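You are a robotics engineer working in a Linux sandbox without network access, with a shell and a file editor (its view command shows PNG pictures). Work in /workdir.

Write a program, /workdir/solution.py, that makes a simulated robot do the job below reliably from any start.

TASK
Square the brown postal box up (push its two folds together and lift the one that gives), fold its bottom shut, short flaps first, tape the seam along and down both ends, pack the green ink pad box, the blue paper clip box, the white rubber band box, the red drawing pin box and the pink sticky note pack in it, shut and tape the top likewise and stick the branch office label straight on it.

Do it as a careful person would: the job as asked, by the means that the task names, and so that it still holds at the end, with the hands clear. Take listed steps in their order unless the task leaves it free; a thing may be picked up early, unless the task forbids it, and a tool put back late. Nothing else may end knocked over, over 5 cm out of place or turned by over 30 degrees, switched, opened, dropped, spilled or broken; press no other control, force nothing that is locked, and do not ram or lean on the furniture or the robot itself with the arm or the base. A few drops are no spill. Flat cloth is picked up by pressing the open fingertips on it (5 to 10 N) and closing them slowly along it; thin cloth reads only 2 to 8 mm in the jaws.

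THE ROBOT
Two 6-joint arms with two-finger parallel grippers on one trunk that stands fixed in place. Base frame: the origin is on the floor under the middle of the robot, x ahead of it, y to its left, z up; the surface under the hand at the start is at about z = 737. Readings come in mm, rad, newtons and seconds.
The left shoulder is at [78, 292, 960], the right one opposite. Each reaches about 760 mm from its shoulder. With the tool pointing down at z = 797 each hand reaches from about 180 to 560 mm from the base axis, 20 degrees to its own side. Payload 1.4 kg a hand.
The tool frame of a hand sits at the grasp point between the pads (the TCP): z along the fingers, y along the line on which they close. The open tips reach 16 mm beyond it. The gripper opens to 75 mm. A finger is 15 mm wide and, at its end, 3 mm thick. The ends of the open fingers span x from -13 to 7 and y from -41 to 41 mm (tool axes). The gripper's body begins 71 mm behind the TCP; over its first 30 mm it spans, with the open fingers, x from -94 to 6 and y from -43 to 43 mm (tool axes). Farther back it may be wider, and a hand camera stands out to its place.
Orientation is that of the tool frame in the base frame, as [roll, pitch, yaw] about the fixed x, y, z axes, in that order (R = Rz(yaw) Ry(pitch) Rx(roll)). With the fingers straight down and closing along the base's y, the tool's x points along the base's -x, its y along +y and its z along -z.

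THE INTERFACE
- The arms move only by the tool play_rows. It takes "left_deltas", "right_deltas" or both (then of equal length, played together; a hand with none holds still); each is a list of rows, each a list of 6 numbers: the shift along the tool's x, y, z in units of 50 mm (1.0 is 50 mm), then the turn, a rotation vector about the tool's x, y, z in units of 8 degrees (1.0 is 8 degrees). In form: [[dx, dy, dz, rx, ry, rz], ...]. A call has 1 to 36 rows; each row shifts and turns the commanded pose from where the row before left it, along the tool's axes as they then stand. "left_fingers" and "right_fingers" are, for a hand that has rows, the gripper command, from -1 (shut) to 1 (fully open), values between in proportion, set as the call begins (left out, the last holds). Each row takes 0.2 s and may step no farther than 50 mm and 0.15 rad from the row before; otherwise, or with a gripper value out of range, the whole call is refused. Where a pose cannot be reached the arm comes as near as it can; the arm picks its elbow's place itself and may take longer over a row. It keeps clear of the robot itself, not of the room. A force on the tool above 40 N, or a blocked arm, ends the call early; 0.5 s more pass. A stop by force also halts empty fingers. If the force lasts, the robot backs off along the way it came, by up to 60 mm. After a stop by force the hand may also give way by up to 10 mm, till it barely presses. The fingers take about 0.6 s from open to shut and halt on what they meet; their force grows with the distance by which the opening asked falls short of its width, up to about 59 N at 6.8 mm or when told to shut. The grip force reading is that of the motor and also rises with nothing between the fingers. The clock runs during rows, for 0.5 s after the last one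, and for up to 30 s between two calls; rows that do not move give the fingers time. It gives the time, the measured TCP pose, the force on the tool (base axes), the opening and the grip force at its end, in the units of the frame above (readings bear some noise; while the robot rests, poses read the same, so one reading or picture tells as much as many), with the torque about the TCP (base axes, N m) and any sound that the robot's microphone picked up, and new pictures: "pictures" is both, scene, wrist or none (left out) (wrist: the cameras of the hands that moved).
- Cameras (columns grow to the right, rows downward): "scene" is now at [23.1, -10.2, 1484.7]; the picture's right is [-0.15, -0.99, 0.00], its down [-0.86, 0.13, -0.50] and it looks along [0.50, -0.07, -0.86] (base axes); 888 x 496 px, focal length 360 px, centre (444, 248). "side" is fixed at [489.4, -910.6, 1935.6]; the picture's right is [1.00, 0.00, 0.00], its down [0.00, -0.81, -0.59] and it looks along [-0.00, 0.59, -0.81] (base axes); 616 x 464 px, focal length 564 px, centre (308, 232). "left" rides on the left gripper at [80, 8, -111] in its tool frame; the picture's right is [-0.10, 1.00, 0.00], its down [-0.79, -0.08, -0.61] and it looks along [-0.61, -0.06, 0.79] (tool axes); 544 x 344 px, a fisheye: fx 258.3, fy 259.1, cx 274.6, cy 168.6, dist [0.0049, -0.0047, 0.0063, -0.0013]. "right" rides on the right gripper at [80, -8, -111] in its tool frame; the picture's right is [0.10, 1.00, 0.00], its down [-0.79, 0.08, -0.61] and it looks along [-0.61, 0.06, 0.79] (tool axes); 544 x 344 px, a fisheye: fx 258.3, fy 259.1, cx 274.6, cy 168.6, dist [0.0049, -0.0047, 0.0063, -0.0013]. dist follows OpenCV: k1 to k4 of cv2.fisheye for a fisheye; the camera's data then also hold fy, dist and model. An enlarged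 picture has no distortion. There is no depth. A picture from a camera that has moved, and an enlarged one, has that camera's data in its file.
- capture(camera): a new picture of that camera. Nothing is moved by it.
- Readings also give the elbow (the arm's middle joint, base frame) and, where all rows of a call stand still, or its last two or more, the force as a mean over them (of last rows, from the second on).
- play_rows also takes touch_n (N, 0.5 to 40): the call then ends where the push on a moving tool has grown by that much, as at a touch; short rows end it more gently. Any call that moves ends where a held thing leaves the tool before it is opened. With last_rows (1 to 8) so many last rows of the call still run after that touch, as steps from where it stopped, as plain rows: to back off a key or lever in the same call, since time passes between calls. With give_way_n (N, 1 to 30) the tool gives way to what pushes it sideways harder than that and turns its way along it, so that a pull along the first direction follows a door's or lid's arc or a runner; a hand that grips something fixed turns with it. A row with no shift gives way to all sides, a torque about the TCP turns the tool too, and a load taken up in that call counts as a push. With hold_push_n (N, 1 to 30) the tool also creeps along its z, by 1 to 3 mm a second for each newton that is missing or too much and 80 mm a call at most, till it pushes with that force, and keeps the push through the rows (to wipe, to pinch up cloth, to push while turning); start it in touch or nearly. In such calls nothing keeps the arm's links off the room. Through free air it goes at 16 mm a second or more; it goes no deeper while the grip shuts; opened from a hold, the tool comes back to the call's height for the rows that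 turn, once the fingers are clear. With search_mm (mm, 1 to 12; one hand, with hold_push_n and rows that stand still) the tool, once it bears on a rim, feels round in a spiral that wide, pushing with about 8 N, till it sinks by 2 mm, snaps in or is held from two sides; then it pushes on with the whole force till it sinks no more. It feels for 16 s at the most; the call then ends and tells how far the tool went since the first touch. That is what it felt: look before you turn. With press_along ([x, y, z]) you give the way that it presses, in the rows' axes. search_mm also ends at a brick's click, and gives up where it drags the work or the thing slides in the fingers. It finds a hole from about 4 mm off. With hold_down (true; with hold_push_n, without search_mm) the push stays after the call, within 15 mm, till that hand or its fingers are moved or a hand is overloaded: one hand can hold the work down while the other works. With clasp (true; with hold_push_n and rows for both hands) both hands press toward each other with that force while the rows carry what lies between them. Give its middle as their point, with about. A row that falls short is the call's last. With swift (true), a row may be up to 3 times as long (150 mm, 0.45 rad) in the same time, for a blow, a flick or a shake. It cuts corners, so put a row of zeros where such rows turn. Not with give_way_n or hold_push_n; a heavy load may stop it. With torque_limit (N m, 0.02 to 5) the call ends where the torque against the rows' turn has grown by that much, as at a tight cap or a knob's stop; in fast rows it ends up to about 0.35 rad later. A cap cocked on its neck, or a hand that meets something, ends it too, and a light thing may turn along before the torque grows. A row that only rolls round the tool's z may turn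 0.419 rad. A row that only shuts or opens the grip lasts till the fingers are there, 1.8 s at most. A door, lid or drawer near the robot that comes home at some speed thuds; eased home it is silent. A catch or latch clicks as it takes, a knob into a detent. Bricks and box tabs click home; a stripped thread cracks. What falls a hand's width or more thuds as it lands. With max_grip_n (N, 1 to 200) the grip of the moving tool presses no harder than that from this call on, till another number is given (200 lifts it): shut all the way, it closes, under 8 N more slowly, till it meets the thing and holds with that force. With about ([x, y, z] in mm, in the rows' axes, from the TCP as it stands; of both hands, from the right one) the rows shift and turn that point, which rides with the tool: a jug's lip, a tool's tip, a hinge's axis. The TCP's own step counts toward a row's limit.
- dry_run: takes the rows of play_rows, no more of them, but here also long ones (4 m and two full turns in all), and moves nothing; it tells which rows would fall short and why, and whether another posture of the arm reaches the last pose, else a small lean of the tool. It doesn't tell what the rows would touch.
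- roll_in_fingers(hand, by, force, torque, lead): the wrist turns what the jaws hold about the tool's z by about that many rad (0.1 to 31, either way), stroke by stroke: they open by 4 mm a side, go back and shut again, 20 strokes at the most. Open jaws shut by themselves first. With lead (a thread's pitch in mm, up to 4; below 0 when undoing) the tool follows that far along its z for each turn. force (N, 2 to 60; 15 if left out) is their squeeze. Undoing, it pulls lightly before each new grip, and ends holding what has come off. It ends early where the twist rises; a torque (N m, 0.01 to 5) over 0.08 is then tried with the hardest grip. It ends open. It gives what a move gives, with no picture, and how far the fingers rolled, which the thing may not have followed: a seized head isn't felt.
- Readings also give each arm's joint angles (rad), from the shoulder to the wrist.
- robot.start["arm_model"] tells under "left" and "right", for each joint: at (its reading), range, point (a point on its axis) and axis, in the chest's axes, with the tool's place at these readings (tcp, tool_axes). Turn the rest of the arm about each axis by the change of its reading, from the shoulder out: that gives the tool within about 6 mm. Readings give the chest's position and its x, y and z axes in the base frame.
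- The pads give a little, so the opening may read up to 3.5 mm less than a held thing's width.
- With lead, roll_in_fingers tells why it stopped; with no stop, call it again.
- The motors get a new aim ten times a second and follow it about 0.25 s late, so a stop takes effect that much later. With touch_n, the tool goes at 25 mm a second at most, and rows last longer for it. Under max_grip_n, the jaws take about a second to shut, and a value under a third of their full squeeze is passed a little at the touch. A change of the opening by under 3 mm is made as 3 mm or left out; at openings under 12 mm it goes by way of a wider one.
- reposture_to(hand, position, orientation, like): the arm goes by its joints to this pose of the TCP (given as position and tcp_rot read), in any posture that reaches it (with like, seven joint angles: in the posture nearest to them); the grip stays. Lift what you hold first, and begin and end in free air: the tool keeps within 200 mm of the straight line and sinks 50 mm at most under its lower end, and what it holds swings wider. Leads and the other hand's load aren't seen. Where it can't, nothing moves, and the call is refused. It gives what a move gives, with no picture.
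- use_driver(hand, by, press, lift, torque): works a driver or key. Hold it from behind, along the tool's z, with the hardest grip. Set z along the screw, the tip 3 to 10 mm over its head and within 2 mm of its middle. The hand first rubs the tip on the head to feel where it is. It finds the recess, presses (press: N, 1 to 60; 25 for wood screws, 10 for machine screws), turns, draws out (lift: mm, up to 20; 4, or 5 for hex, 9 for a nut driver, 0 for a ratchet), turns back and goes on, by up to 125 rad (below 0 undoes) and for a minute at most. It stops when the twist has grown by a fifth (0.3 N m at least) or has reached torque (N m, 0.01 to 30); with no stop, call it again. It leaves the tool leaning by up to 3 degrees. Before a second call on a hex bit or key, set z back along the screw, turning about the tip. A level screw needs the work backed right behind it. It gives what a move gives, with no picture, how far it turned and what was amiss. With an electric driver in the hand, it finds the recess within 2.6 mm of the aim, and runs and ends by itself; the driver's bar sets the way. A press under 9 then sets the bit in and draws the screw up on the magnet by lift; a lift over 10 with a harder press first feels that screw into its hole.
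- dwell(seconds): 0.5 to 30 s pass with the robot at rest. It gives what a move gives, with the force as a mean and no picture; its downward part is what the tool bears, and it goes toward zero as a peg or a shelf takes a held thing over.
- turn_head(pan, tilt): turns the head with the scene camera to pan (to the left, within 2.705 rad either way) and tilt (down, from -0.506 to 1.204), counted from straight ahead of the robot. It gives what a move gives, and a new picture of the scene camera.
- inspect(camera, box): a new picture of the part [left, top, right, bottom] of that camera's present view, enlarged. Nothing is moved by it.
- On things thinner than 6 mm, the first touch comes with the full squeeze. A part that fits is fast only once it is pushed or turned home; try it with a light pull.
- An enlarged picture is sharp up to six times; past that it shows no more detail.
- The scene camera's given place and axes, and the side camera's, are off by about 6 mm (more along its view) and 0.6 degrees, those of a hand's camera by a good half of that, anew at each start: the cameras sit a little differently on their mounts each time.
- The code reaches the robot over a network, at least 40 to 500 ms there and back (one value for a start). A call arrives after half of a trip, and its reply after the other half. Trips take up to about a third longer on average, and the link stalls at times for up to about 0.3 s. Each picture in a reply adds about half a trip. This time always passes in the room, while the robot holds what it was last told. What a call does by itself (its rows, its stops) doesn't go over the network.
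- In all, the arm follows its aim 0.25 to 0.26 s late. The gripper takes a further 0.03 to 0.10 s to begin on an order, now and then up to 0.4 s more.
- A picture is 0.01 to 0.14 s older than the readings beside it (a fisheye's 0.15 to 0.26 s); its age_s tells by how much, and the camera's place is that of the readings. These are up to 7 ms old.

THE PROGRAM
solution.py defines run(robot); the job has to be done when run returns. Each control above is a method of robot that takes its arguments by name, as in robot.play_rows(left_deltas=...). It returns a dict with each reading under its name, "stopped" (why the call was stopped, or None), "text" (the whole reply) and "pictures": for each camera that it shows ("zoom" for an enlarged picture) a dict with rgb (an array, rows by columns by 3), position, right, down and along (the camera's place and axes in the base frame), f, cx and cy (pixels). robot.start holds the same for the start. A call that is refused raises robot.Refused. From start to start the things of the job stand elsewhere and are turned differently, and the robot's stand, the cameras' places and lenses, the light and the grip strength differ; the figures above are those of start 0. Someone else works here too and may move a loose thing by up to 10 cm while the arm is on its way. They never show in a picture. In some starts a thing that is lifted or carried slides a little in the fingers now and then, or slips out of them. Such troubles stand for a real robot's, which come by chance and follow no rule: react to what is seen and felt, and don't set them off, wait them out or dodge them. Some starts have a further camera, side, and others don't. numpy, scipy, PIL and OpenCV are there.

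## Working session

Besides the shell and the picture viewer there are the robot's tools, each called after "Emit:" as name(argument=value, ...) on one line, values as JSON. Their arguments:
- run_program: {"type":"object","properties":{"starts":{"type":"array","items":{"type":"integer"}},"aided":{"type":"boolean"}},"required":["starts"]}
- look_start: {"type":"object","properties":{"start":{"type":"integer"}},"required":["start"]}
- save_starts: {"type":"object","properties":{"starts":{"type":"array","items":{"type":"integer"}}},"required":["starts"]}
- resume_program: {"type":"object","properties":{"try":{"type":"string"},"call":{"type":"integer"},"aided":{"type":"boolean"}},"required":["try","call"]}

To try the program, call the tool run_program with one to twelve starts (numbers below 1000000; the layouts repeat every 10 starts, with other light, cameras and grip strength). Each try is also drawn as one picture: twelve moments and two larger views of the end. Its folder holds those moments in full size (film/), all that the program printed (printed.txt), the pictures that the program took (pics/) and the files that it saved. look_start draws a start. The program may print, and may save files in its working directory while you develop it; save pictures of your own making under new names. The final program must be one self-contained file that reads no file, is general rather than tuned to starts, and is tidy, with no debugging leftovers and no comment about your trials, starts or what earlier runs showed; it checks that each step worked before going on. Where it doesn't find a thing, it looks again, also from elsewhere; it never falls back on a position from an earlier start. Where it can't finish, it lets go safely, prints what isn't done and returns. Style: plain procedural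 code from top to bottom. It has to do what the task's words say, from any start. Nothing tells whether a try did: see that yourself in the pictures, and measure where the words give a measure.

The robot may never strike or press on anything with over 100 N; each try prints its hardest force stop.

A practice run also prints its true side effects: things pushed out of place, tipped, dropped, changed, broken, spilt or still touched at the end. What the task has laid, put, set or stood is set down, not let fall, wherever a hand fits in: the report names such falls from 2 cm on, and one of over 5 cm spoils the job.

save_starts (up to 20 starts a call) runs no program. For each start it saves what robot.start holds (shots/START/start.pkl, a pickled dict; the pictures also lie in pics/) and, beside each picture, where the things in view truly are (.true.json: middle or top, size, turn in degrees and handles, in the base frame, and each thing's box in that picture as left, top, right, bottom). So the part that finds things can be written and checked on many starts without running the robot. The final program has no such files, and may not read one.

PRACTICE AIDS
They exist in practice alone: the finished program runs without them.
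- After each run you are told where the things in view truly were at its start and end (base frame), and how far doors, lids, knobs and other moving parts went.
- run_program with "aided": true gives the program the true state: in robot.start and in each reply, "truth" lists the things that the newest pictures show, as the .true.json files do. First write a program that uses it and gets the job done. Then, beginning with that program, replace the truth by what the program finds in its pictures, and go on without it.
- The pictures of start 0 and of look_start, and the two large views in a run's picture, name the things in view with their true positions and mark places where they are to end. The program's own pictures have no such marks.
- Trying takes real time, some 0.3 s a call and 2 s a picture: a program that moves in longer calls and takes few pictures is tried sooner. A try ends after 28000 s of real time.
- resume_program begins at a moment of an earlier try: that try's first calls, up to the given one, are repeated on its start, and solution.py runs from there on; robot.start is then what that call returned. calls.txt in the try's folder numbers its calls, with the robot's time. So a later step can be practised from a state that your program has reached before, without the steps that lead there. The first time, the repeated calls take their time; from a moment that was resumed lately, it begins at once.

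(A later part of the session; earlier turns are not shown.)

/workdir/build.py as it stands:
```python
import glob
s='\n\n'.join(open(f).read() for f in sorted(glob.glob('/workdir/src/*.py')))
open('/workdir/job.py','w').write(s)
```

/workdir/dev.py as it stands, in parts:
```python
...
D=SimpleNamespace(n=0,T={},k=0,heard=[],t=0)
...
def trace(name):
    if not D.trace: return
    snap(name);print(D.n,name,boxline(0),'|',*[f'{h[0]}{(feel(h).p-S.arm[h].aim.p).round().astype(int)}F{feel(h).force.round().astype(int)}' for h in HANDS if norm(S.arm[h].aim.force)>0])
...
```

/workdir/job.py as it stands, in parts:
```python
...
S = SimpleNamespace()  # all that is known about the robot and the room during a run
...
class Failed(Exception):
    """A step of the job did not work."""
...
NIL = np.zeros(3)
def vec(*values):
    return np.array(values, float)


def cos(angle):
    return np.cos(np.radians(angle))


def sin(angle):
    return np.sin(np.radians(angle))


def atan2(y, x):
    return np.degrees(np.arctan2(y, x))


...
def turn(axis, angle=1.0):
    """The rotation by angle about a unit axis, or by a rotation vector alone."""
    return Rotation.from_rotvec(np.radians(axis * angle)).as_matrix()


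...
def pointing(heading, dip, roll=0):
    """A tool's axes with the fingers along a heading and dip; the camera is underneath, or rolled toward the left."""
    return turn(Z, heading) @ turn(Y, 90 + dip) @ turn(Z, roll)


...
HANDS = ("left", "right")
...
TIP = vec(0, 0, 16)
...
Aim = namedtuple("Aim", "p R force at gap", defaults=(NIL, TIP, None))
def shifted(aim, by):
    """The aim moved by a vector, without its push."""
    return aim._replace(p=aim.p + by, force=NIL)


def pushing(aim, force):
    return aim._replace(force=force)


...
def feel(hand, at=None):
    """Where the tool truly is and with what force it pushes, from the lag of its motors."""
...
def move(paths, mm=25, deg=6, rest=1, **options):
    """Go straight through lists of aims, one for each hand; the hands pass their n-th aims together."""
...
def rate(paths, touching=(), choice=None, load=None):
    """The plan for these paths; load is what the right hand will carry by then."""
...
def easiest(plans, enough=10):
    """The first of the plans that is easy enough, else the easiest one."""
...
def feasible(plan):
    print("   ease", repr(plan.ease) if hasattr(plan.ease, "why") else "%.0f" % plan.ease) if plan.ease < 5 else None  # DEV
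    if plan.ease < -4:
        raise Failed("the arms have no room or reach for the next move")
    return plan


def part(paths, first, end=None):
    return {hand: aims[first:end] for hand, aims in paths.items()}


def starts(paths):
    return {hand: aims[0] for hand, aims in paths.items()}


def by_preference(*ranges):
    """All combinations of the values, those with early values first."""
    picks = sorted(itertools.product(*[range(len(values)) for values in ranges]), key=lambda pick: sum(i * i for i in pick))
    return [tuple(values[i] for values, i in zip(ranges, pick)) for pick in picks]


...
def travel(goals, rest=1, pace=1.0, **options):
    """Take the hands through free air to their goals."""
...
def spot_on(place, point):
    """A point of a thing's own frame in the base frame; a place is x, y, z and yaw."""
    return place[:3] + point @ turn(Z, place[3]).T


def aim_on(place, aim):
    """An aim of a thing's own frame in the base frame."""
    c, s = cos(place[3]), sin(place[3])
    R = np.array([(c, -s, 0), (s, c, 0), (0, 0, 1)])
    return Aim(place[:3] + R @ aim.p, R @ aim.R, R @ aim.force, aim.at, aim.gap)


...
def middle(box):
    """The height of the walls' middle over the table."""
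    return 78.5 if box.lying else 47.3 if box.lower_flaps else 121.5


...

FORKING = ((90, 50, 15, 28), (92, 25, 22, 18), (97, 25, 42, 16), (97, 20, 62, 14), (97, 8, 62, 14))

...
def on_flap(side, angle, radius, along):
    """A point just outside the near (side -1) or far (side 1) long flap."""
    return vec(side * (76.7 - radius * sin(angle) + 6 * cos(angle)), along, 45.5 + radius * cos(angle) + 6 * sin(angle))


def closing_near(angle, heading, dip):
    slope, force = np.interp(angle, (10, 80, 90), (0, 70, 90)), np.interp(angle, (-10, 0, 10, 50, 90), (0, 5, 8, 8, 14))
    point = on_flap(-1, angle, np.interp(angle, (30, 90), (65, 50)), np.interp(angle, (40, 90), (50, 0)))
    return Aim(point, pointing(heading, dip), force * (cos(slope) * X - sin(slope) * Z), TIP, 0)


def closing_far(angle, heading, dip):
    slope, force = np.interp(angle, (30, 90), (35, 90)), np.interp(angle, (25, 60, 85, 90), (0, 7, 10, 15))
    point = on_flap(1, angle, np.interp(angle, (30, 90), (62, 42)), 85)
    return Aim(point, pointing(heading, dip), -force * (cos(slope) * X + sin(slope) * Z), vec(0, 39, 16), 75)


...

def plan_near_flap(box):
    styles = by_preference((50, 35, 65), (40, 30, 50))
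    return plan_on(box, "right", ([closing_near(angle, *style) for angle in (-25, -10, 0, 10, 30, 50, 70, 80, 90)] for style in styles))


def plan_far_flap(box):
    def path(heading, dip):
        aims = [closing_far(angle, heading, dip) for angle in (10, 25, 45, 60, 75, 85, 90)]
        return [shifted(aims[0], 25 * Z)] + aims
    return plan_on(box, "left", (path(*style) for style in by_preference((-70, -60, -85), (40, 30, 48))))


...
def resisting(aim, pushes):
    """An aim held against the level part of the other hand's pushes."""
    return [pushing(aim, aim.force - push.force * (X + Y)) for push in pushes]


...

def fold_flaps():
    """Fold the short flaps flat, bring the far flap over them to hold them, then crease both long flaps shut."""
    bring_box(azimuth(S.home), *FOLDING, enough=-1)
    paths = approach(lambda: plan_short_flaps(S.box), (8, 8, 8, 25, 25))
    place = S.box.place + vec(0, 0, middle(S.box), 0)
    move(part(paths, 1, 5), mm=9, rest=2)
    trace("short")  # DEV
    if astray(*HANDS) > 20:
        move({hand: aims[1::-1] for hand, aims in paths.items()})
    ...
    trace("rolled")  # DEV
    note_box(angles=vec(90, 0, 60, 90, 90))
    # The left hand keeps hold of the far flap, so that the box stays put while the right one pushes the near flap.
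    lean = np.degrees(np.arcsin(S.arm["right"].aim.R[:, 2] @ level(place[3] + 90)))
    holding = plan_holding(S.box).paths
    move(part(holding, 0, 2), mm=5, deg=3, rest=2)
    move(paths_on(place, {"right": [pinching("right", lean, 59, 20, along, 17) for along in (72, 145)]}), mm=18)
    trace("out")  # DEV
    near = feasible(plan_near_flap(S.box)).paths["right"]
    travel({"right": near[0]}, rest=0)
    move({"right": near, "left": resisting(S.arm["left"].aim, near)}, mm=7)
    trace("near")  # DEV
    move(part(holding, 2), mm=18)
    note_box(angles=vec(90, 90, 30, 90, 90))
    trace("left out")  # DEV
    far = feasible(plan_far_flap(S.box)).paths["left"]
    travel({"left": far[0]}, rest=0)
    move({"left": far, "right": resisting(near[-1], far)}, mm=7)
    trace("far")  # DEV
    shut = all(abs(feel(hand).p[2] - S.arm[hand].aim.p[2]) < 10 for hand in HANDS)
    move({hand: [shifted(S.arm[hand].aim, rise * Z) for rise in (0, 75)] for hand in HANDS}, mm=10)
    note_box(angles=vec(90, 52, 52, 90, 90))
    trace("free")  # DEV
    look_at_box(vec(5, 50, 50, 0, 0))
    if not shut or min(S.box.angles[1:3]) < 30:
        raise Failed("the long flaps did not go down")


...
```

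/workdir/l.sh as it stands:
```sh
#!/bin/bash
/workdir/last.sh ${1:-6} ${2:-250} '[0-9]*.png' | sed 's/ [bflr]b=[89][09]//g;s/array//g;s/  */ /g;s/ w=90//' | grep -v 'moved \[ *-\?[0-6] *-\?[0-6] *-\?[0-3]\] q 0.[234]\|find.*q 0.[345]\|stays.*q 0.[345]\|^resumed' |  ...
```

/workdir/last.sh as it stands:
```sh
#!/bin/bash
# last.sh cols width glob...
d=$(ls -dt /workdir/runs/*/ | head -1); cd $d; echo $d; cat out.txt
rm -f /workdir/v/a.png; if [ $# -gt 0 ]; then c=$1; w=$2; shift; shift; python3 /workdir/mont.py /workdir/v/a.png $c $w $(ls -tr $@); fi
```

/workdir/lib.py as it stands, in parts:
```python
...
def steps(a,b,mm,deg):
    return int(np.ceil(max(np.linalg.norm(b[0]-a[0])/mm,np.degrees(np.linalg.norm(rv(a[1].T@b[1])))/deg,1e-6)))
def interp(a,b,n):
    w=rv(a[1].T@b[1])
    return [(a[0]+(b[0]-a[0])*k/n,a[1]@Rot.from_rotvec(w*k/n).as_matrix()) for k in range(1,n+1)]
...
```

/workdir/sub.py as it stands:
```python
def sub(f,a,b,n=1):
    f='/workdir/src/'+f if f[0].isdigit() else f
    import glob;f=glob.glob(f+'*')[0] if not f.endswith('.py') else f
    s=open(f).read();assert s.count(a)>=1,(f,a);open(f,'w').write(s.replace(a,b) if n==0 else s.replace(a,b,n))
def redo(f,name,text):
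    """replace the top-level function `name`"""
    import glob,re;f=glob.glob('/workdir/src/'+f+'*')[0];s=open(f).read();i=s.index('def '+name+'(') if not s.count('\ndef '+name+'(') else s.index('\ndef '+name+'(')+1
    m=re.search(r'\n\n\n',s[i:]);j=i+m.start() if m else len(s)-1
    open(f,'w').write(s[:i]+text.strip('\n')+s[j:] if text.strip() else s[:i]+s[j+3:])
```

```bash
cd /workdir && cat src/75_pack.py src/80_label.py src/90_main.py; sed -n '/== 7/,$p' runs/079_start3/out.txt | sed 's/  */ /g' | cut -c1-170
```

```text
# ---------------------------------------------------------------- packing
# The hand is nearly as long as the box, so its slant settles where along the box it sets a thing down.

FLOOR, PACKED_END = 7.5, -99
Slot = namedtuple("Slot", "slants across right_end bottom")


def size_of(good):
    _, _, length, width, _, height = good.blocks[0]
    return length, width, height


def packing_order():
    """The goods and their slots: two at the box's right end, the two nearest in its middle, and the last on top."""
    by_distance = sorted(GOODS, key=lambda good: norm(S.place[good.name][:3] - SHOULDER["left"]))
    first, second, last = sorted(by_distance[2:], key=size_of)
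    slanting = (35, 41)
    ends = [(first, Slot(slanting, -33, PACKED_END, FLOOR)), (second, Slot(slanting, 33, PACKED_END, FLOOR))]
    middles = [(good, Slot(range(0, int((80 - size_of(other)[0]) / 1.7), 3), slot.across, PACKED_END + size_of(other)[0] + 9, FLOOR))
               for good, (other, slot) in zip(by_distance[1::-1], ends)]
    return ends + middles + [(last, Slot(slanting, 26, PACKED_END, FLOOR + size_of(second)[2]))]


def plan_packing(box, good, slot):
    """The way down into a slot; the choice is the grip that goes with it."""
    length, width, height = size_of(good)
    touching = [other.name for other in GOODS] + ["box", "table"]

    def plan(slant):
        along = max(-6 - 1.7 * slant, -62)
        grip = Aim(vec(min(slot.right_end - along, -13) + length / 2, 0, max(21, height - 5)), pointing(0, 90 - slant), NIL, NIL, width + 20)
        way = [Aim(vec(slot.across * share, along, z), turn(Y, -slot.across / 4) @ pointing(-90, 90 - lean), NIL, NIL, 0) for share, z, lean
               in ((0.5, 215, max(slant, 25)), (0.7, 110, max(slant, 6)), (0.8, 75, slant), (1, slot.bottom + grip.p[2], slant))]
        pick, put = rate({"left": [aim_on(S.place[good.name], grip)]}, touching), rate(paths_on(box.place, {"left": way}), touching, grip)
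        centres, radii = cover("left", joints_for("left", pick.paths["left"])[0], [grip.gap])
        return put._replace(ease=min(put.ease + 3, pick.ease + 9, (distance(box_solid(box), centres) - radii).min()))
    return easiest(map(plan, slot.slants))


def plan_all_packing(box):
    return Plan(min(plan_packing(box, good, slot).ease for good, slot in S.packing), {})


def holds(hand, width):
    return abs(gap(hand) - width) < 6


def pack_next():
    good, slot = S.packing[0]
    width = size_of(good)[1]
    look_at_box(8 * FLAPS, hands=("left",))
    bring_box(azimuth(S.home), plan_all_packing, enough=0)
    _, paths, grip = plan_packing(S.box, good, slot)
    aim = reach_for(good, "left", grip, 65 * Z)
    move({"left": [over(aim, 30), aim]}, mm=15)
    settle("left")
    fingers("left", 0, rows=5, max_grip_n=22)
    print("   gap", gap("left"))  # DEV
    if not holds("left", width):
        move({"left": [aim, over(aim)]})
        raise Failed(f"the fingers missed the {good.name}")
    S.arm["left"].load = Load(good, grip, 0.6, -grip.p @ grip.R, np.array([np.r_[(15 * Z - grip.p) @ grip.R, 30]]))
    del S.solids[good.name]
    move({"left": [over(S.arm["left"].aim, 70)]}, mm=15, rest=0)
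    travel(starts(paths))
    move(part(paths, 1, 3), mm=12)
    settle("left")
    goal = paths["left"][-1]
    move({"left": [over(goal, 4), pushing(goal, -1.5 * Z)]}, mm=7)
    print("   down", grip.p, feel("left").p - goal.p, feel("left").force)  # DEV
    trace("in")  # DEV
    if astray("left") > 25 or not holds("left", width):
        raise Failed(f"the {good.name} did not go into the box")
    S.arm["left"].load = None
    del S.packing[0]
    move({"left": [opened(goal, width + 8)]}, rest=2, max_grip_n=200)
    move({"left": [opened(aim, width + 8) for aim in [over(goal, 22)] + paths["left"][-2::-1]]}, mm=14, rest=0)
# ---------------------------------------------------------------- labelling

def plan_labelling(box):
    def plan(heading, dip, roll):
        grip = Aim(vec(-39, 0, 75), pointing(heading, dip, roll), NIL, TIP, 30)
        pick = [shifted(grip, -45 * X), grip, shifted(grip, 110 * Z)]
        put = [Aim(vec(-36, -75, 98 + rise), turn(Z, 90) @ grip.R, NIL, TIP, 0) for rise in (80, 0)]
        return Plan(min(rate(paths_on(S.place[LABEL.name], {"right": pick}), (LABEL.name,)).ease,
                        rate(paths_on(box.place, {"right": put}), ("box",)).ease), {}, (heading, dip, roll))
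    return easiest(itertools.starmap(plan, by_preference((0, -20, -40, 20), (15, 25, 35), (90, -90))))


def stick_label():
    bring_box(azimuth(S.home), plan_labelling)
# ---------------------------------------------------------------- the job

PLATFORM, MAST = (-36, 0, 400, 850, 0, 850), (-10, 0, 90, 90, 0, 1500)


def begin(robot):
    S.robot, S.reply, S.scene_error = robot, robot.start, NO_ERROR
    S.arm = {hand: SimpleNamespace(error=USUAL_ERROR, load=None, gap=gap(hand), heading=np.zeros(6),
                                   sent=Aim(*read_pose(hand), at=NIL)) for hand in HANDS}
    for hand in HANDS:
        take_over(hand)
    S.view = {camera: view_of(robot.start["pictures"][camera], camera) for camera in HANDS + ("scene",)}
    S.table = 825  # until the table has been seen, keep well above it and short of its far half
    S.solids = {"robot": solids_of([PLATFORM, MAST], np.zeros(4)),
                "card": solids_of([(750, 0, 400, 900, 0, 1020)], np.zeros(4))}
    S.place, S.box_seen = {}, None


def let_go():
    """After a mishap, take the hands off the box, and put back what they still hold."""
    for hand in HANDS:
        arm, now = S.arm[hand], shifted(feel(hand, NIL), NIL)
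        if arm.load and gap(hand) < 10:
            S.place[arm.load.thing.name], arm.load = np.r_[now.p[:2], S.table, 0], None
        way = [opened(now, 0 if arm.load else min(75, gap(hand) + 12))]
        while len(way) < 14 and clearance({hand: cover(hand, joints_for(hand, way[-1:])[0])})[0] < 15:
            steps = [shifted(way[-1], 15 * unit(Z - back * now.R[:, 2])) for back in ((2,) if len(way) < 3 else (0, 0.7, 2))]
            way.append(easiest((rate({hand: [step]}, S.solids.keys() - {"robot"}, step) for step in steps), enough=2).choice)
        move({hand: way[:1] + list(itertools.takewhile(lambda aim: joints_for(hand, [aim])[1][0] > 0, way[1:]))}, mm=12)
    for hand in HANDS:
        if S.arm[hand].load:
            put_back(hand)


def stand_up():
    if S.box.lying:
        carry(place_for(azimuth(S.home), (), 90).choice if S.box.lower_flaps else place_for(azimuth(S.home), FOLDING, 90).choice, 90)
    if S.box.lying:
        raise Failed("the box still lies on its side")


def turn_for_taping():
    bring_box(azimuth(S.home) + 55, plan_taping)


def overturn():
    if not S.box.lower_flaps:
        bring_box(azimuth(S.home) + 20, lambda box: plan_overturning(box, box.place))
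        carry(place_for(S.box.place[3], (), 180).choice, 180)
    stand_up()
    if not S.box.lower_flaps:
        raise Failed("the box still stands bottom up")


def set_for_packing():
    S.packing = packing_order()
    bring_box(azimuth(S.home), plan_all_packing)


def shutting(end):
    return [(f"creasing the right {end} flap", crease_short_flap, "right", "left"),
            (f"creasing the left {end} flap", crease_short_flap, "left", "right"),
            (f"folding the {end} shut", fold_flaps),
            (f"turning the box for taping its {end}", turn_for_taping),
            (f"taping the {end}", tape_seam)]


STEPS = [("looking round", survey),
         ("squaring the box up", square_up),
         ("standing it bottom up", stand_up),
         *shutting("bottom"),
         ("turning the box over", overturn),
         ("setting it for packing", set_for_packing),
         *[(f"packing thing {index + 1} of {len(GOODS)}", pack_next) for index in range(len(GOODS))],
         *shutting("top"),
         ("putting the tape gun back", put_gun_home),
         ("sticking the label on", stick_label)]
ATTEMPTS = 4


def recover(name, mishap):
    """Tell of a mishap and get the hands clear."""
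    print(f"Trouble with {name}: {mishap}.")
    troubled()  # DEV
    for _ in range(3):
        try:
            return let_go()
        except (Failed, S.robot.Refused) as further:
            print(f"Trouble with letting go: {further}.")


def carried_out(name, step, *arguments):
    """Try a step until it has worked. Tells whether it did."""
    for _ in range(ATTEMPTS):
        try:
            step(*arguments)
            return True
        except (Failed, S.robot.Refused) as mishap:
            recover(name, mishap)
    return False


def run(robot):
    begin(robot)
    to_do = list(STEPS)
    while to_do and carried_out(*to_do[0]):
        del to_do[0]
    carried_out("taking the hands away", travel, {hand: resting(hand) for hand in HANDS})
    print("Not done: " + "; ".join(name for name, *_ in to_do) + "." if to_do else "The parcel is packed, taped and labelled.")
== 7 tape_seam call 222 t 639.0
 find tape [ 467.9 -208.9 744.6 -1.5] m 0.65 q 0.31
 stays [ 1.4 -1.6 1. -1.3] q 0.33
 gun gap 21.9
 box [482 72 67 88 32 52 90 90] moved [0 0 0] q 0.29 238 true [-2.6 5.4 1.7] yaw+0.6 w=87 bb=52 fb=29 lb=88 rb=88 ft=5
 find tape [ 313.9 -228.4 746.1 67.8] m 0.64 q 0.30
 stays [-1.8 -1.7 -3. -0.6] q 0.27
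 gun gap 21.9
250 held [-2.8 7. 1.7] yaw+2.6 w=87 bb=90 fb=28 lb=90 rb=90 | l[-2 16 -4]F[ 2 -2 -24]
253 half [-1.5 7.5 1.5] yaw+2.4 w=87 bb=90 fb=27 lb=90 rb=90 | l[-1 17 -4]F[ 1 -3 -24] r[ 7 -3 -1]F[-1 0 -5]
259 taped [ 16.3 -20.3 -0.3] yaw+6.2 w=92 bb=90 fb=33 lb=90 rb=90 bt=18 | l[-5 -4 2]F[ 1 -1 -21]
 box [508 48 82 90 55 50 90 90] moved [ 27 -24 14] q 0.27 269 true [-2.2 1.4 1.7] yaw+0.4 w=90 bb=51 fb=33 lb=87 rb=86 ft=4
Trouble with taping the bottom: the tape does not hold the seam from end to end.
269 in tape_seam
270 trouble [-2.2 1.4 1.7] yaw+0.4 w=90 bb=51 fb=33 lb=87 rb=86 ft=4 |
ENOUGH Error
```

```bash
cd /workdir && cat > /tmp/e.py <<'EOF'
from sub import *
redo('64','closing_near','''def closing_near(angle, heading, dip):
    point = on_flap(-1, angle, np.interp(angle, (30, 90), (60, 52)), np.interp(angle, (45, 90), (50, 0)))
    return Aim(point, pointing(heading, dip), CLOSING_FORCE * (cos(angle) * X - sin(angle) * Z), TIP, 0)
''')
redo('64','closing_far','''def closing_far(angle, heading, dip):
    point = on_flap(1, angle, np.interp(angle, (30, 90), (60, 44)), 85)
    return Aim(point, pointing(heading, dip), -CLOSING_FORCE * (cos(angle) * X + sin(angle) * Z), vec(0, 39, 16), 75)
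''')
sub('64','FORKING = (','CLOSING_FORCE = 8\nFORKING = (')
redo('64','plan_near_flap','''def plan_closing(box, hand, closing, angles, *styles):
    """A hand's way with a long flap; the choice gives its aim for any angle of this flap."""
    def plan(heading, dip):
        def aim_at(angle):
            return aim_on(box.place + vec(0, 0, middle(box), 0), closing(angle, heading, dip))
        return rate({hand: [shifted(aim_at(angles[0]), NIL), *map(aim_at, angles[1:])]}, ("box",), aim_at)
    return easiest(itertools.starmap(plan, by_preference(*styles)))


def plan_near_flap(box):
    return plan_closing(box, "right", closing_near, (-27, 0, 30, 50, 70, 90), (50, 35, 65), (40, 30, 50))
''')
redo('64','plan_far_flap','''def plan_far_flap(box):
    return plan_closing(box, "left", closing_far, (5, 30, 50, 70, 90), (-70, -60, -85), (40, 30, 48))
''')
sub('64','def fold_flaps():','''def push_shut(pusher, holder, side, aim_at, angle):
    """Push a long flap down from this angle on. The fingertip would slide off it if its aim ran far ahead."""
    hold, held, vigour = S.arm[holder].aim, feel(holder).p, 1
    hinge = spot_on(S.box.place, vec(76.7 * side, 0, middle(S.box) + 45.5))
    for _ in range(10):
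        goal = min(angle + 24, 90)
        aim = pushing(aim_at(goal), vigour * aim_at((angle + goal) / 2).force)
        move({pusher: [aim], holder: resisting(hold, [aim])}, mm=7, rest=2)
        x, _, z = (feel(pusher).p - (feel(holder).p - held) * (X + Y) - hinge) @ turn(Z, S.box.place[3])
        angle = atan2(-side * x, z) + 6
        print("   goal %.0f angle %.0f r %.0f vigour %.1f" % (goal, angle, np.hypot(x, z), vigour), end=" "); trace("flap")  # DEV
        if angle > 80 or np.hypot(x, z) < 30:
            break
        vigour = np.clip(vigour + (goal - angle) / 50, 0.8, 2.2)
    if angle <= 80 or np.hypot(x, z) < 30:
        raise Failed("a long flap did not go down")
    move({pusher: [pushing(aim_at(90), -(CLOSING_FORCE * vigour + 4) * Z)], holder: [hold]}, mm=7)


def fold_flaps():''')
sub('64','''    near = feasible(plan_near_flap(S.box)).paths["right"]
    travel({"right": near[0]}, rest=0)
    move({"right": near, "left": resisting(S.arm["left"].aim, near)}, mm=7)
''','''    near = feasible(plan_near_flap(S.box))
    travel(starts(near.paths), rest=0)
    push_shut("right", "left", -1, near.choice, -10)
''')
sub('64','''    far = feasible(plan_far_flap(S.box)).paths["left"]
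    travel({"left": far[0]}, rest=0)
    move({"left": far, "right": resisting(near[-1], far)}, mm=7)
''','''    far = feasible(plan_far_flap(S.box))
    travel({"left": shifted(far.paths["left"][0], 25 * Z)}, rest=0)
    move(part(far.paths, 0, 1), rest=0)
    push_shut("left", "right", 1, far.choice, 30)
''')
sub('64','''    shut = all(abs(feel(hand).p[2] - S.arm[hand].aim.p[2]) < 10 for hand in HANDS)
''','')
sub('64','if not shut or min(S.box.angles[1:3]) < 30:','if min(S.box.angles[1:3]) < 38:')
EOF
python3 /tmp/e.py 2>&1 || PYTHONPATH=/workdir python3 /tmp/e.py; python3 build.py; cat > exp.py <<'EOF'
from dev import *
def setup(steps):
    D.patience=0
    return steps[:6]
EOF
```

```text
(no output)
```

Emit:
resume_program(try="079_start3", call=79, aided=true)

```text
start 3: the program ran to its end; ended at 313 s after 36 calls; force stops 0; side effects: post carton back bottom is still touched; post carton front bottom is still touched; picture: runs/080_start3/film.png
truly, at the start (base frame, mm): green ink pad box middle [517.0, 435.0, 769.0], turned -92.0 degrees; brown postal box inside top [455.0, 153.0, 828.0], turned -102.0 degrees; blue paper clip box middle [407.0, 438.0, 771.0], turned -92.0 degrees; white rubber band box middle [582.0, 343.0, 773.0], turned -92.0 degrees; red drawing pin box middle [400.0, 348.0, 772.0], turned -92.0 degrees; pink sticky note pack middle [488.0, 345.0, 774.0], turned -92.0 degrees; branch office label middle [406.0, -366.0, 825.0], turned -100.0 degrees; brown postal box back bottom flap middle [381.0, 16.0, 761.0], turned to 0.0 degrees (shut 90.0, open 0.0); brown postal box right bottom flap middle [377.0, -19.0, 754.0], turned to -0.0 degrees (shut 90.0, open 0.0); brown postal box back wall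 middle [463.0, -2.0, 761.0], turned to 178.0 degrees (shut 90.0, open 0.0); brown postal box right wall middle [455.0, -36.0, 754.0], turned to 2.0 degrees (shut 90.0, open 0.0); brown postal box front bottom flap middle [412.0, 163.0, 752.0], turned to 0.0 degrees (shut 90.0, open 0.0); brown postal box left bottom flap middle [423.0, 196.0, 758.0], turned to 0.0 degrees (shut 90.0, open 0.0); brown postal box left wall middle [501.0, 179.0, 758.0], turned to 2.0 degrees (shut 90.0, open 0.0); brown postal box back top flap middle [545.0, -19.0, 761.0], turned to 0.0 degrees (shut 90.0, open 0.0); brown postal box right top flap middle [534.0, -52.0, 754.0], turned to -0.0 degrees (shut 90.0, open 0.0)
truly, at the end (base frame, mm): brown postal box middle [351.0, 32.0, 871.0], turned -92.0 degrees; green ink pad box middle [517.0, 435.0, 769.0], turned -92.0 degrees; brown postal box inside top [428.0, 29.0, 911.0], turned -92.0 degrees; blue paper clip box middle [407.0, 438.0, 771.0], turned -92.0 degrees; white rubber band box middle [582.0, 343.0, 773.0], turned -92.0 degrees; red drawing pin box middle [400.0, 348.0, 772.0], turned -92.0 degrees; pink sticky note pack middle [488.0, 345.0, 774.0], turned -92.0 degrees; branch office label middle [406.0, -366.0, 825.0], turned -100.0 degrees; brown postal box front bottom flap middle [364.0, 31.0, 953.0], turned to 19.9 degrees (shut 90.0, open 0.0); brown postal box left bottom flap middle [429.0, 100.0, 915.0], turned to 87.7 degrees (shut 90.0, open 0.0); brown postal box left wall middle [432.0, 138.0, 871.0], turned to 87.7 degrees (shut 90.0, open 0.0); brown postal box back bottom flap middle [471.0, 22.0, 936.0], turned to 60.8 degrees (shut 90.0, open 0.0); brown postal box back wall middle [505.0, 21.0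, 871.0], turned to 92.3 degrees (shut 90.0, open 0.0); brown postal box right bottom flap middle [427.0, -47.0, 914.0], turned to 88.9 degrees (shut 90.0, open 0.0); brown postal box left top flap middle [432.0, 138.0, 791.0], turned to -0.0 degrees (shut 90.0, open 0.0); brown postal box back top flap middle [503.0, 21.0, 788.0], turned to 2.2 degrees (shut 90.0, open 0.0)
truly, parts that move: brown postal box back bottom flap turns from 90 (shut) to 0 (open) degrees: 0 at the start, -6.7 to 61.6 on the way, 60.8 at the end; brown postal box right bottom flap turns from 90 (shut) to 0 (open) degrees: -0 at the start, -0 to 115 on the way, 88.9 at the end; brown postal box back wall turns from 90 (shut) to 0 (open) degrees: 178 at the start, 45 to 178 on the way, 92.3 at the end; brown postal box right wall turns from 90 (shut) to 0 (open) degrees: 2 at the start, 2 to 135 on the way, 87.7 at the end; brown postal box front bottom flap turns from 90 (shut) to 0 (open) degrees: 0 at the start, -1.5 to 19.9 on the way, 19.9 at the end; brown postal box left bottom flap turns from 90 (shut) to 0 (open) degrees: 0 at the start, 0 to 115.6 on the way, 87.7 at the end; brown postal box left wall turns from 90 (shut) to 0 (open) degrees: 2 at the start, 2 to 135 on the way, 87.7 at the end; brown postal box back top flap turns from 90 (shut) to 0 (open) degrees: 0 at the start, -1.5 to 2.2 on the way, 2.2 at the end
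```

```bash
cd /workdir && ./l.sh 6 220
```

```text
/workdir/runs/080_start3/
== 5 fold_flaps call 79 t 250.6
83 short [-1.8 1.9 1.7] yaw-0.1 w=87 lb=115 rb=115 | l[ -9 4 -13]F[ 1 0 -4] r[ -9 -4 -14]F[ 0 0 -4]
88 rolled [5.5 2.5 1.4] yaw-0.4 w=87 bb=61 | l[6 3 8]F[ 0 0 -8] r[ 5 -6 8]F[ 0 1 -8]
92 out [-6.6 4.5 1.7] yaw+0.6 w=87 bb=60 lb=86 rb=88 | l[-1 -1 -1]F[-1 1 -3]
 goal 14 angle 17 r 52 vigour 1.0 96 flap [-7.5 4.2 3.2] yaw+0.8 w=88 bb=60 fb=19 lb=86 rb=88 | l[-2 -1 -1]F[-9 3 -3] r[ 1 -5 -8]F[ 7 -1 0]
 goal 41 angle 18 r 51 vigour 0.9 98 flap [ 0.4 11.7 1.7] yaw+2.6 w=88 bb=60 fb=19 lb=86 rb=88 | l[ 4 7 -1]F[-7 -1 -3] r[-18 1 1]F[11 2 -7]
 goal 42 angle 18 r 50 vigour 1.4 100 flap [ 1.6 12.2 1.8] yaw+2.9 w=88 bb=60 fb=19 lb=86 rb=88 | l[ 5 8 -2]F[-11 0 -3] r[-18 2 2]F[14 1 -9]
 goal 42 angle 19 r 51 vigour 1.9 102 flap [ 2.9 12.5 1.8] yaw+3.4 w=88 bb=60 fb=19 lb=86 rb=88 | l[ 5 9 -4]F[-14 0 -2] r[-18 2 2]F[ 18 1 -11]
 goal 43 angle 19 r 50 vigour 2.2 104 flap [ 3.2 13. 1.8] yaw+3.6 w=87 bb=60 fb=19 lb=87 rb=88 | l[ 6 10 -4]F[-17 0 -2] r[-18 3 3]F[ 20 1 -13]
 goal 43 angle 19 r 50 vigour 2.2 106 flap [ 3.2 13. 1.8] yaw+3.6 w=87 bb=60 fb=19 lb=87 rb=88 | l[ 6 10 -5]F[-17 0 -2] r[-18 2 2]F[ 20 1 -13]
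 goal 43 angle 19 r 50 vigour 2.2 108 flap [ 3.7 13.1 1.8] yaw+3.8 w=87 bb=60 fb=19 lb=87 rb=88 | l[ 6 10 -5]F[-17 0 -2] r[-18 3 3]F[ 20 1 -13]
 goal 43 angle 19 r 51 vigour 2.2 110 flap [ 4.2 13.7 1.8] yaw+3.8 w=87 bb=60 fb=19 lb=87 rb=88 | l[ 6 10 -5]F[-17 0 -2] r[-18 3 3]F[ 20 1 -13]
 goal 43 angle 19 r 51 vigour 2.2 112 flap [ 4.4 13.7 1.8] yaw+3.9 w=87 bb=60 fb=19 lb=87 rb=88 | l[ 6 10 -5]F[-17 0 -2] r[-17 3 3]F[ 20 1 -13]
 goal 43 angle 20 r 51 vigour 2.2 114 flap [ 4.4 13.8 1.8] yaw+3.9 w=87 bb=60 fb=19 lb=87 rb=88 | l[ 6 10 -5]F[-17 0 -2] r[-17 3 3]F[ 20 1 -13]
Trouble with folding the bottom shut: a long flap did not go down.
114 in fold_flaps push_shut
115 trouble [ 4.5 13.9 1.8] yaw+3.9 w=87 bb=60 fb=19 lb=87 rb=88 | l[ 6 10 -5]F[-17 0 -2] r[-17 3 3]F[ 20 1 -13]
ENOUGH Error
```

```bash
cd /workdir && cat > /tmp/e.py <<'EOF'
from sub import *
redo('64','closing_near','''def closing_near(angle, heading, along):
    """The fingertips stand square on the flap, so that they grip it and can drag the box square."""
    point = on_flap(-1, angle, np.interp(angle, (30, 90), (60, 52)), np.interp(angle, (45, 90), (along, 0)))
    tool = pointing(np.interp(angle, (35, 90), (heading, 45)), np.interp(angle, (10, 35, 90), (22, 40, 50)))
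    return Aim(point, tool, CLOSING_FORCE * (cos(angle) * X - sin(angle) * Z) - np.interp(angle, (-10, 10, 45, 70), (0, 3, 3, 0)) * Y, TIP, 0)
''')
sub('64','(-27, 0, 30, 50, 70, 90), (50, 35, 65), (40, 30, 50))','(-27, 0, 30, 50, 70, 90), (10, 16), (60, 30, 0, -30))')
EOF
PYTHONPATH=/workdir python3 /tmp/e.py; python3 build.py
```

```text
(no output)
```

Emit:
resume_program(try="079_start3", call=79, aided=true)

```text
start 3: the program ran to its end; ended at 314 s after 36 calls; force stops 0; side effects: post carton back bottom is still touched; post carton front bottom is still touched; picture: runs/081_start3/film.png
truly, at the start (base frame, mm): green ink pad box middle [517.0, 435.0, 769.0], turned -92.0 degrees; brown postal box inside top [455.0, 153.0, 828.0], turned -102.0 degrees; blue paper clip box middle [407.0, 438.0, 771.0], turned -92.0 degrees; white rubber band box middle [582.0, 343.0, 773.0], turned -92.0 degrees; red drawing pin box middle [400.0, 348.0, 772.0], turned -92.0 degrees; pink sticky note pack middle [488.0, 345.0, 774.0], turned -92.0 degrees; branch office label middle [406.0, -366.0, 825.0], turned -100.0 degrees; brown postal box back bottom flap middle [381.0, 16.0, 761.0], turned to 0.0 degrees (shut 90.0, open 0.0); brown postal box right bottom flap middle [377.0, -19.0, 754.0], turned to -0.0 degrees (shut 90.0, open 0.0); brown postal box back wall middle [463.0, -2.0, 761.0], turned to 178.0 degrees (shut 90.0, open 0.0); brown postal box right wall middle [455.0, -36.0, 754.0], turned to 2.0 degrees (shut 90.0, open 0.0); brown postal box front bottom flap middle [412.0, 163.0, 752.0], turned to 0.0 degrees (shut 90.0, open 0.0); brown postal box left bottom flap middle [423.0, 196.0, 758.0], turned to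 0.0 degrees (shut 90.0, open 0.0); brown postal box left wall middle [501.0, 179.0, 758.0], turned to 2.0 degrees (shut 90.0, open 0.0); brown postal box back top flap middle [545.0, -19.0, 761.0], turned to 0.0 degrees (shut 90.0, open 0.0); brown postal box right top flap middle [534.0, -52.0, 754.0], turned to -0.0 degrees (shut 90.0, open 0.0)
truly, at the end (base frame, mm): brown postal box middle [356.0, 31.0, 871.0], turned -91.0 degrees; green ink pad box middle [517.0, 435.0, 769.0], turned -92.0 degrees; brown postal box inside top [433.0, 30.0, 911.0], turned -91.0 degrees; blue paper clip box middle [407.0, 438.0, 771.0], turned -92.0 degrees; white rubber band box middle [582.0, 343.0, 773.0], turned -92.0 degrees; red drawing pin box middle [400.0, 348.0, 772.0], turned -92.0 degrees; pink sticky note pack middle [488.0, 345.0, 774.0], turned -92.0 degrees; branch office label middle [406.0, -366.0, 825.0], turned -100.0 degrees; brown postal box left bottom flap middle [432.0, 101.0, 915.0], turned to 87.5 degrees (shut 90.0, open 0.0); brown postal box front bottom flap middle [369.0, 31.0, 953.0], turned to 20.2 degrees (shut 90.0, open 0.0); brown postal box left wall middle [434.0, 139.0, 871.0], turned to 87.8 degrees (shut 90.0, open 0.0); brown postal box back bottom flap middle [476.0, 24.0, 936.0], turned to 60.1 degrees (shut 90.0, open 0.0); brown postal box back wall middle [510.0, 24.0, 871.0], turned to 92.2 degrees (shut 90.0, open 0.0); brown postal box left top flap middle [434.0, 139.0, 791.0], turned to -0.0 degrees (shut 90.0, open 0.0); brown postal box right bottom flap middle [433.0, -46.0, 914.0], turned to 88.9 degrees (shut 90.0, open 0.0); brown postal box back top flap middle [507.0, 24.0, 788.0], turned to 3.8 degrees (shut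 90.0, open 0.0)
truly, parts that move: brown postal box back bottom flap turns from 90 (shut) to 0 (open) degrees: 0 at the start, -0.4 to 60.8 on the way, 60.1 at the end; brown postal box right bottom flap turns from 90 (shut) to 0 (open) degrees: -0 at the start, -0 to 115 on the way, 88.9 at the end; brown postal box back wall turns from 90 (shut) to 0 (open) degrees: 178 at the start, 91.9 to 178 on the way, 92.2 at the end; brown postal box right wall turns from 90 (shut) to 0 (open) degrees: 2 at the start, 2 to 87.5 on the way, 87.5 at the end; brown postal box front bottom flap turns from 90 (shut) to 0 (open) degrees: 0 at the start, -1.1 to 20.2 on the way, 20.2 at the end; brown postal box left bottom flap turns from 90 (shut) to 0 (open) degrees: 0 at the start, 0 to 115.5 on the way, 87.5 at the end; brown postal box left wall turns from 90 (shut) to 0 (open) degrees: 2 at the start, 2 to 88.1 on the way, 87.8 at the end; brown postal box back top flap turns from 90 (shut) to 0 (open) degrees: 0 at the start, -0.3 to 3.8 on the way, 3.8 at the end
```

```bash
cd /workdir && ./l.sh 6 220
```

```text
/workdir/runs/081_start3/
== 5 fold_flaps call 79 t 250.6
83 short [-1.2 2. 1.7] yaw+0.1 w=87 lb=115 rb=115 | l[ -8 4 -13]F[ 1 0 -4] r[ -9 -4 -14]F[ 0 -1 -4]
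88 rolled [5. 2.6 1.4] yaw-0.3 w=87 bb=60 lb=88 rb=88 | l[5 2 8]F[ 0 0 -7] r[ 5 -6 9]F[ 1 2 -9]
92 out [-6.2 5. 1.7] yaw+1.0 w=87 bb=60 lb=86 rb=88 | l[-1 -1 -1]F[-2 2 -3]
 goal 14 angle 21 r 70 vigour 1.0 96 flap [-7. 6. 2.4] yaw+1.1 w=88 bb=59 fb=19 lb=86 rb=88 | l[-1 1 -1]F[-8 3 -4] r[ 8 -14 7]F[ 9 0 -4]
 goal 45 angle 22 r 72 vigour 0.9 98 flap [ 8.1 14.6 1.8] yaw+4.8 w=88 bb=60 fb=20 lb=87 rb=88 bt=3 | l[10 11 -1]F[-8 2 -3] r[-7 -2 24]F[ 13 1 -14]
 goal 46 angle 22 r 71 vigour 1.3 100 flap [ 8.1 14.6 1.8] yaw+4.8 w=88 bb=60 fb=20 lb=87 rb=88 bt=3 | l[10 12 -2]F[-10 3 -3] r[-8 -1 24]F[ 17 -1 -16]
 goal 46 angle 23 r 71 vigour 1.8 102 flap [ 8.6 15. 1.7] yaw+5.1 w=87 bb=60 fb=20 lb=87 rb=88 bt=3 | l[10 12 -3]F[-14 5 -2] r[-8 0 24]F[ 19 -3 -18]
 goal 47 angle 23 r 72 vigour 2.2 104 flap [ 8.6 15. 1.7] yaw+5.1 w=87 bb=60 fb=20 lb=87 rb=88 bt=3 | l[ 9 13 -4]F[-16 6 -2] r[-7 2 24]F[ 22 -5 -20]
 goal 47 angle 23 r 72 vigour 2.2 106 flap [ 8.9 15. 1.8] yaw+5.2 w=87 bb=60 fb=20 lb=87 rb=88 bt=3 | l[10 13 -4]F[-16 6 -2] r[-7 2 25]F[ 22 -5 -20]
 goal 47 angle 23 r 72 vigour 2.2 108 flap [ 9. 15.1 1.8] yaw+5.3 w=87 bb=60 fb=20 lb=87 rb=88 bt=3 | l[10 13 -4]F[-16 6 -2] r[-7 2 25]F[ 22 -5 -20]
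 goal 47 angle 23 r 72 vigour 2.2 110 flap [ 9. 15.2 1.8] yaw+5.3 w=87 bb=60 fb=20 lb=87 rb=88 bt=3 | l[10 13 -4]F[-16 6 -2] r[-7 2 25]F[ 22 -5 -20]
 goal 47 angle 23 r 72 vigour 2.2 112 flap [ 9. 15.2 1.8] yaw+5.3 w=87 bb=60 fb=20 lb=87 rb=88 bt=3 | l[10 13 -4]F[-17 6 -2] r[-7 2 25]F[ 22 -5 -20]
 goal 47 angle 23 r 72 vigour 2.2 114 flap [ 9.1 15.2 1.8] yaw+5.3 w=87 bb=60 fb=20 lb=87 rb=88 bt=3 | l[10 13 -4]F[-17 6 -2] r[-7 2 25]F[ 22 -5 -20]
Trouble with folding the bottom shut: a long flap did not go down.
114 in fold_flaps push_shut
115 trouble [ 9.3 15.2 1.8] yaw+5.3 w=87 bb=60 fb=20 lb=87 rb=88 bt=3 | l[10 13 -4]F[-17 6 -2] r[-7 2 25]F[ 22 -5 -20]
ENOUGH Error
```

```bash
cd /workdir/runs && grep -h -B3 ' near \[' 0[5-7]*/out.txt | grep 'short\|rolled\| out\|near' | sed 's/  */ /g' | cut -c1-150 | head -36
```

```text
88 short [-32.7 63. 2.4] yaw+35.9 w=48 | l[-20 16 -44]F[1 0 0] r[ 1 -17 -37]F[-1 0 -1]
93 rolled [-78.1 37.4 2.4] yaw+50.6 w=62 | l[-30 20 -74]F[ 0 -1 0] r[-18 -16 -57]F[-2 -1 2]
97 out [-78. 38.2 2.4] yaw+50.6 w=62 | l[-10 4 -33]F[0 0 0]
100 near [-73.1 65.9 8.8] yaw+64.4 TILT21 w=49 | l[-15 1 -35]F[1 0 0] r[-59 -47 -73]F[-1 -1 1]
88 short [3.2 3.7 2.5] yaw+0.1 w=87 lb=114 rb=114 | l[-7 3 -9]F[ 1 0 -5] r[ -8 -4 -10]F[ 1 -1 -4]
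93 rolled [7.9 3.8 2.3] yaw-0.4 w=87 bb=59 lb=88 rb=88 | l[6 3 8]F[-1 0 -8] r[ 4 -2 7]F[ 0 0 -7]
97 out [3.1 4.1 2.5] yaw-1.0 w=87 bb=59 lb=86 rb=88 | l[ 4 1 -1]F[ 0 0 -4]
100 near [-1.7 -6.9 2.4] yaw-1.4 w=91 bb=59 fb=90 lb=90 rb=90 | l[ 0 -1 0]F[ 1 -1 -4] r[1 3 3]F[ -1 -2 -12]
337 short [2.4 0.5 2.5] yaw+0.1 w=90 bb=90 fb=90 lb=89 rb=89 lt=111 rt=110 | l[-10 2 -12]F[ 0 1 -4] r[-15 0 -12]F[ 1 -2 -4]
342 rolled [-3.9 0.8 2.4] yaw-0.0 w=90 fb=90 lb=89 rb=89 ft=56 lt=89 rt=88 | l[-2 -1 6]F[ 3 -1 -8] r[-5 2 9]F[ 1 -1 -8]
346 out [-5.6 1.2 2.5] yaw+0.1 w=90 fb=90 lb=89 rb=89 ft=58 lt=87 rt=87 | l[-1 2 -3]F[ 0 -1 -3]
350 near [-3.5 2. 2.5] yaw+1.2 w=90 fb=90 lb=89 rb=89 bt=90 ft=58 lt=90 rt=90 | l[-2 2 -4]F[ 2 -2 -4] r[-5 9 2]F[-3 -5 -9]
92 short [-3.7 -1.3 -0. ] yaw-0.5 w=87 lb=114 rb=114 | l[ -9 2 -11]F[ 1 0 -4] r[ -8 -4 -15]F[ 1 0 -4]
97 rolled [ 4.4 -0.7 -0.4] yaw-1.2 w=87 bb=60 lb=89 rb=88 | l[7 4 8]F[ 0 0 -8] r[ 7 -4 9]F[ 1 1 -9]
101 out [-5. 1. -0.] yaw+0.3 w=87 bb=59 lb=86 rb=88 | l[0 3 0]F[ 0 -1 -4]
105 near [ -8.3 -12.2 0.1] yaw-0.1 w=92 bb=59 fb=90 lb=90 rb=90 | l[-3 1 0]F[ 3 -2 -5] r[1 1 3]F[ -1 -1 -13]
99 short [-2.9 -2.6 0.3] yaw-0.4 w=87 lb=115 rb=114 | l[ -8 3 -12]F[ 1 0 -4] r[ -8 -3 -14]F[ 0 -1 -3]
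104 rolled [ 2.8 -1.8 -0.1] yaw-1.0 w=87 bb=59 lb=89 rb=88 | l[5 1 8]F[-1 1 -7] r[ 6 -6 9]F[ 1 1 -9]
108 out [-6.3 0. 0.3] yaw-0.3 w=87 bb=59 lb=86 rb=88 | l[ 0 -1 0]F[-2 2 -3]
112 near [8.5 6.9 0.4] yaw+4.6 w=88 bb=60 fb=23 lb=87 rb=88 | l[ 9 10 -1]F[-2 -1 -3] r[-52 -10 -47]F[ 0 -5 -5]
142 short [-0.9 -3.6 0.3] yaw-0.8 w=87 bb=90 fb=8 lb=90 rb=90 | l[-2 -2 8]F[ 1 0 -8] r[-1 3 7]F[ 1 0 -8]
147 rolled [14.2 -3.7 -0.7] yaw-0.8 w=87 bb=90 fb=4 lb=90 rb=90 | l[ 3 0 10]F[ 1 0 -8] r[ 4 -2 11]F[ 0 0 -8]
151 out [4.1 0.2 0.3] yaw-0.5 w=87 bb=83 fb=5 lb=89 rb=89 | l[-4 1 -3]F[ 1 0 -3]
155 near [ 13.3 -17.1 0.4] yaw+5.9 w=90 bb=88 fb=90 lb=90 rb=90 | l[-20 -1 -6]F[ 5 -4 -5] r[-2 1 3]F[ 0 0 -14]
84 short [-1.3 3.1 1.7] yaw+0.1 w=87 lb=115 rb=114 | l[ -9 4 -14]F[ 1 0 -4] r[ -9 -4 -14]F[ 0 -1 -4]
89 rolled [5.8 3. 1.4] yaw-0.3 w=87 bb=61 lb=88 rb=88 | l[6 2 8]F[ 1 -1 -8] r[ 4 -5 8]F[ 1 2 -9]
93 out [-5.5 5.1 1.7] yaw+1.4 w=87 bb=59 lb=86 rb=88 | l[ 0 -1 -2]F[-2 2 -3]
97 near [ 7.5 11.5 1.7] yaw+5.6 w=88 bb=60 fb=22 lb=87 rb=88 | l[ 7 8 -2]F[-1 -1 -3] r[-51 -5 -41]F[ 2 -5 -7]
128 short [0.4 2.7 1.7] yaw+0.5 w=87 bb=90 fb=8 lb=90 rb=90 | l[-1 -1 7]F[ 1 -1 -8] r[-3 3 7]F[ 0 -1 -7]
133 rolled [19. 3. 0.2] yaw+0.4 w=87 bb=90 fb=-3 lb=90 rb=90 | l[ 5 2 10]F[ 1 0 -9] r[ 4 -1 11]F[-1 -1 -7]
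137 out [8.9 3.5 1.5] yaw+0.4 w=87 bb=87 lb=89 rb=89 | l[-6 -1 -5]F[ 2 -1 -4]
140 near [40.6 -5.9 1.5] yaw+13.4 w=87 bb=89 fb=21 lb=89 rb=89 | l[-15 -4 -7]F[ 5 -2 -5] r[-45 -32 -70]F[-2 -4 -2]
181 short [7.6 8.3 1.2] yaw+0.4 w=88 bb=90 fb=19 lb=90 rb=90 | l[3 0 6]F[ 1 -1 -8] r[0 3 6]F[ 0 -1 -8]
186 rolled [-31.4 6.3 0.5] yaw+1.9 w=89 bb=72 lb=88 rb=88 | l[14 16 5]F[-1 -2 -6] r[ 7 -7 7]F[ 0 1 -7]
190 out [-42.2 8.2 1.6] yaw+5.4 w=87 bb=66 lb=88 rb=89 | l[ -2 7 -16]F[ 0 -1 -2]
193 near [-65.6 -0.9 1.6] yaw+4.7 w=87 bb=90 fb=31 lb=90 rb=90 | l[-16 3 -25]F[ 4 -2 -2] r[ 6 -4 2]F[ -2 -1 -13]
```

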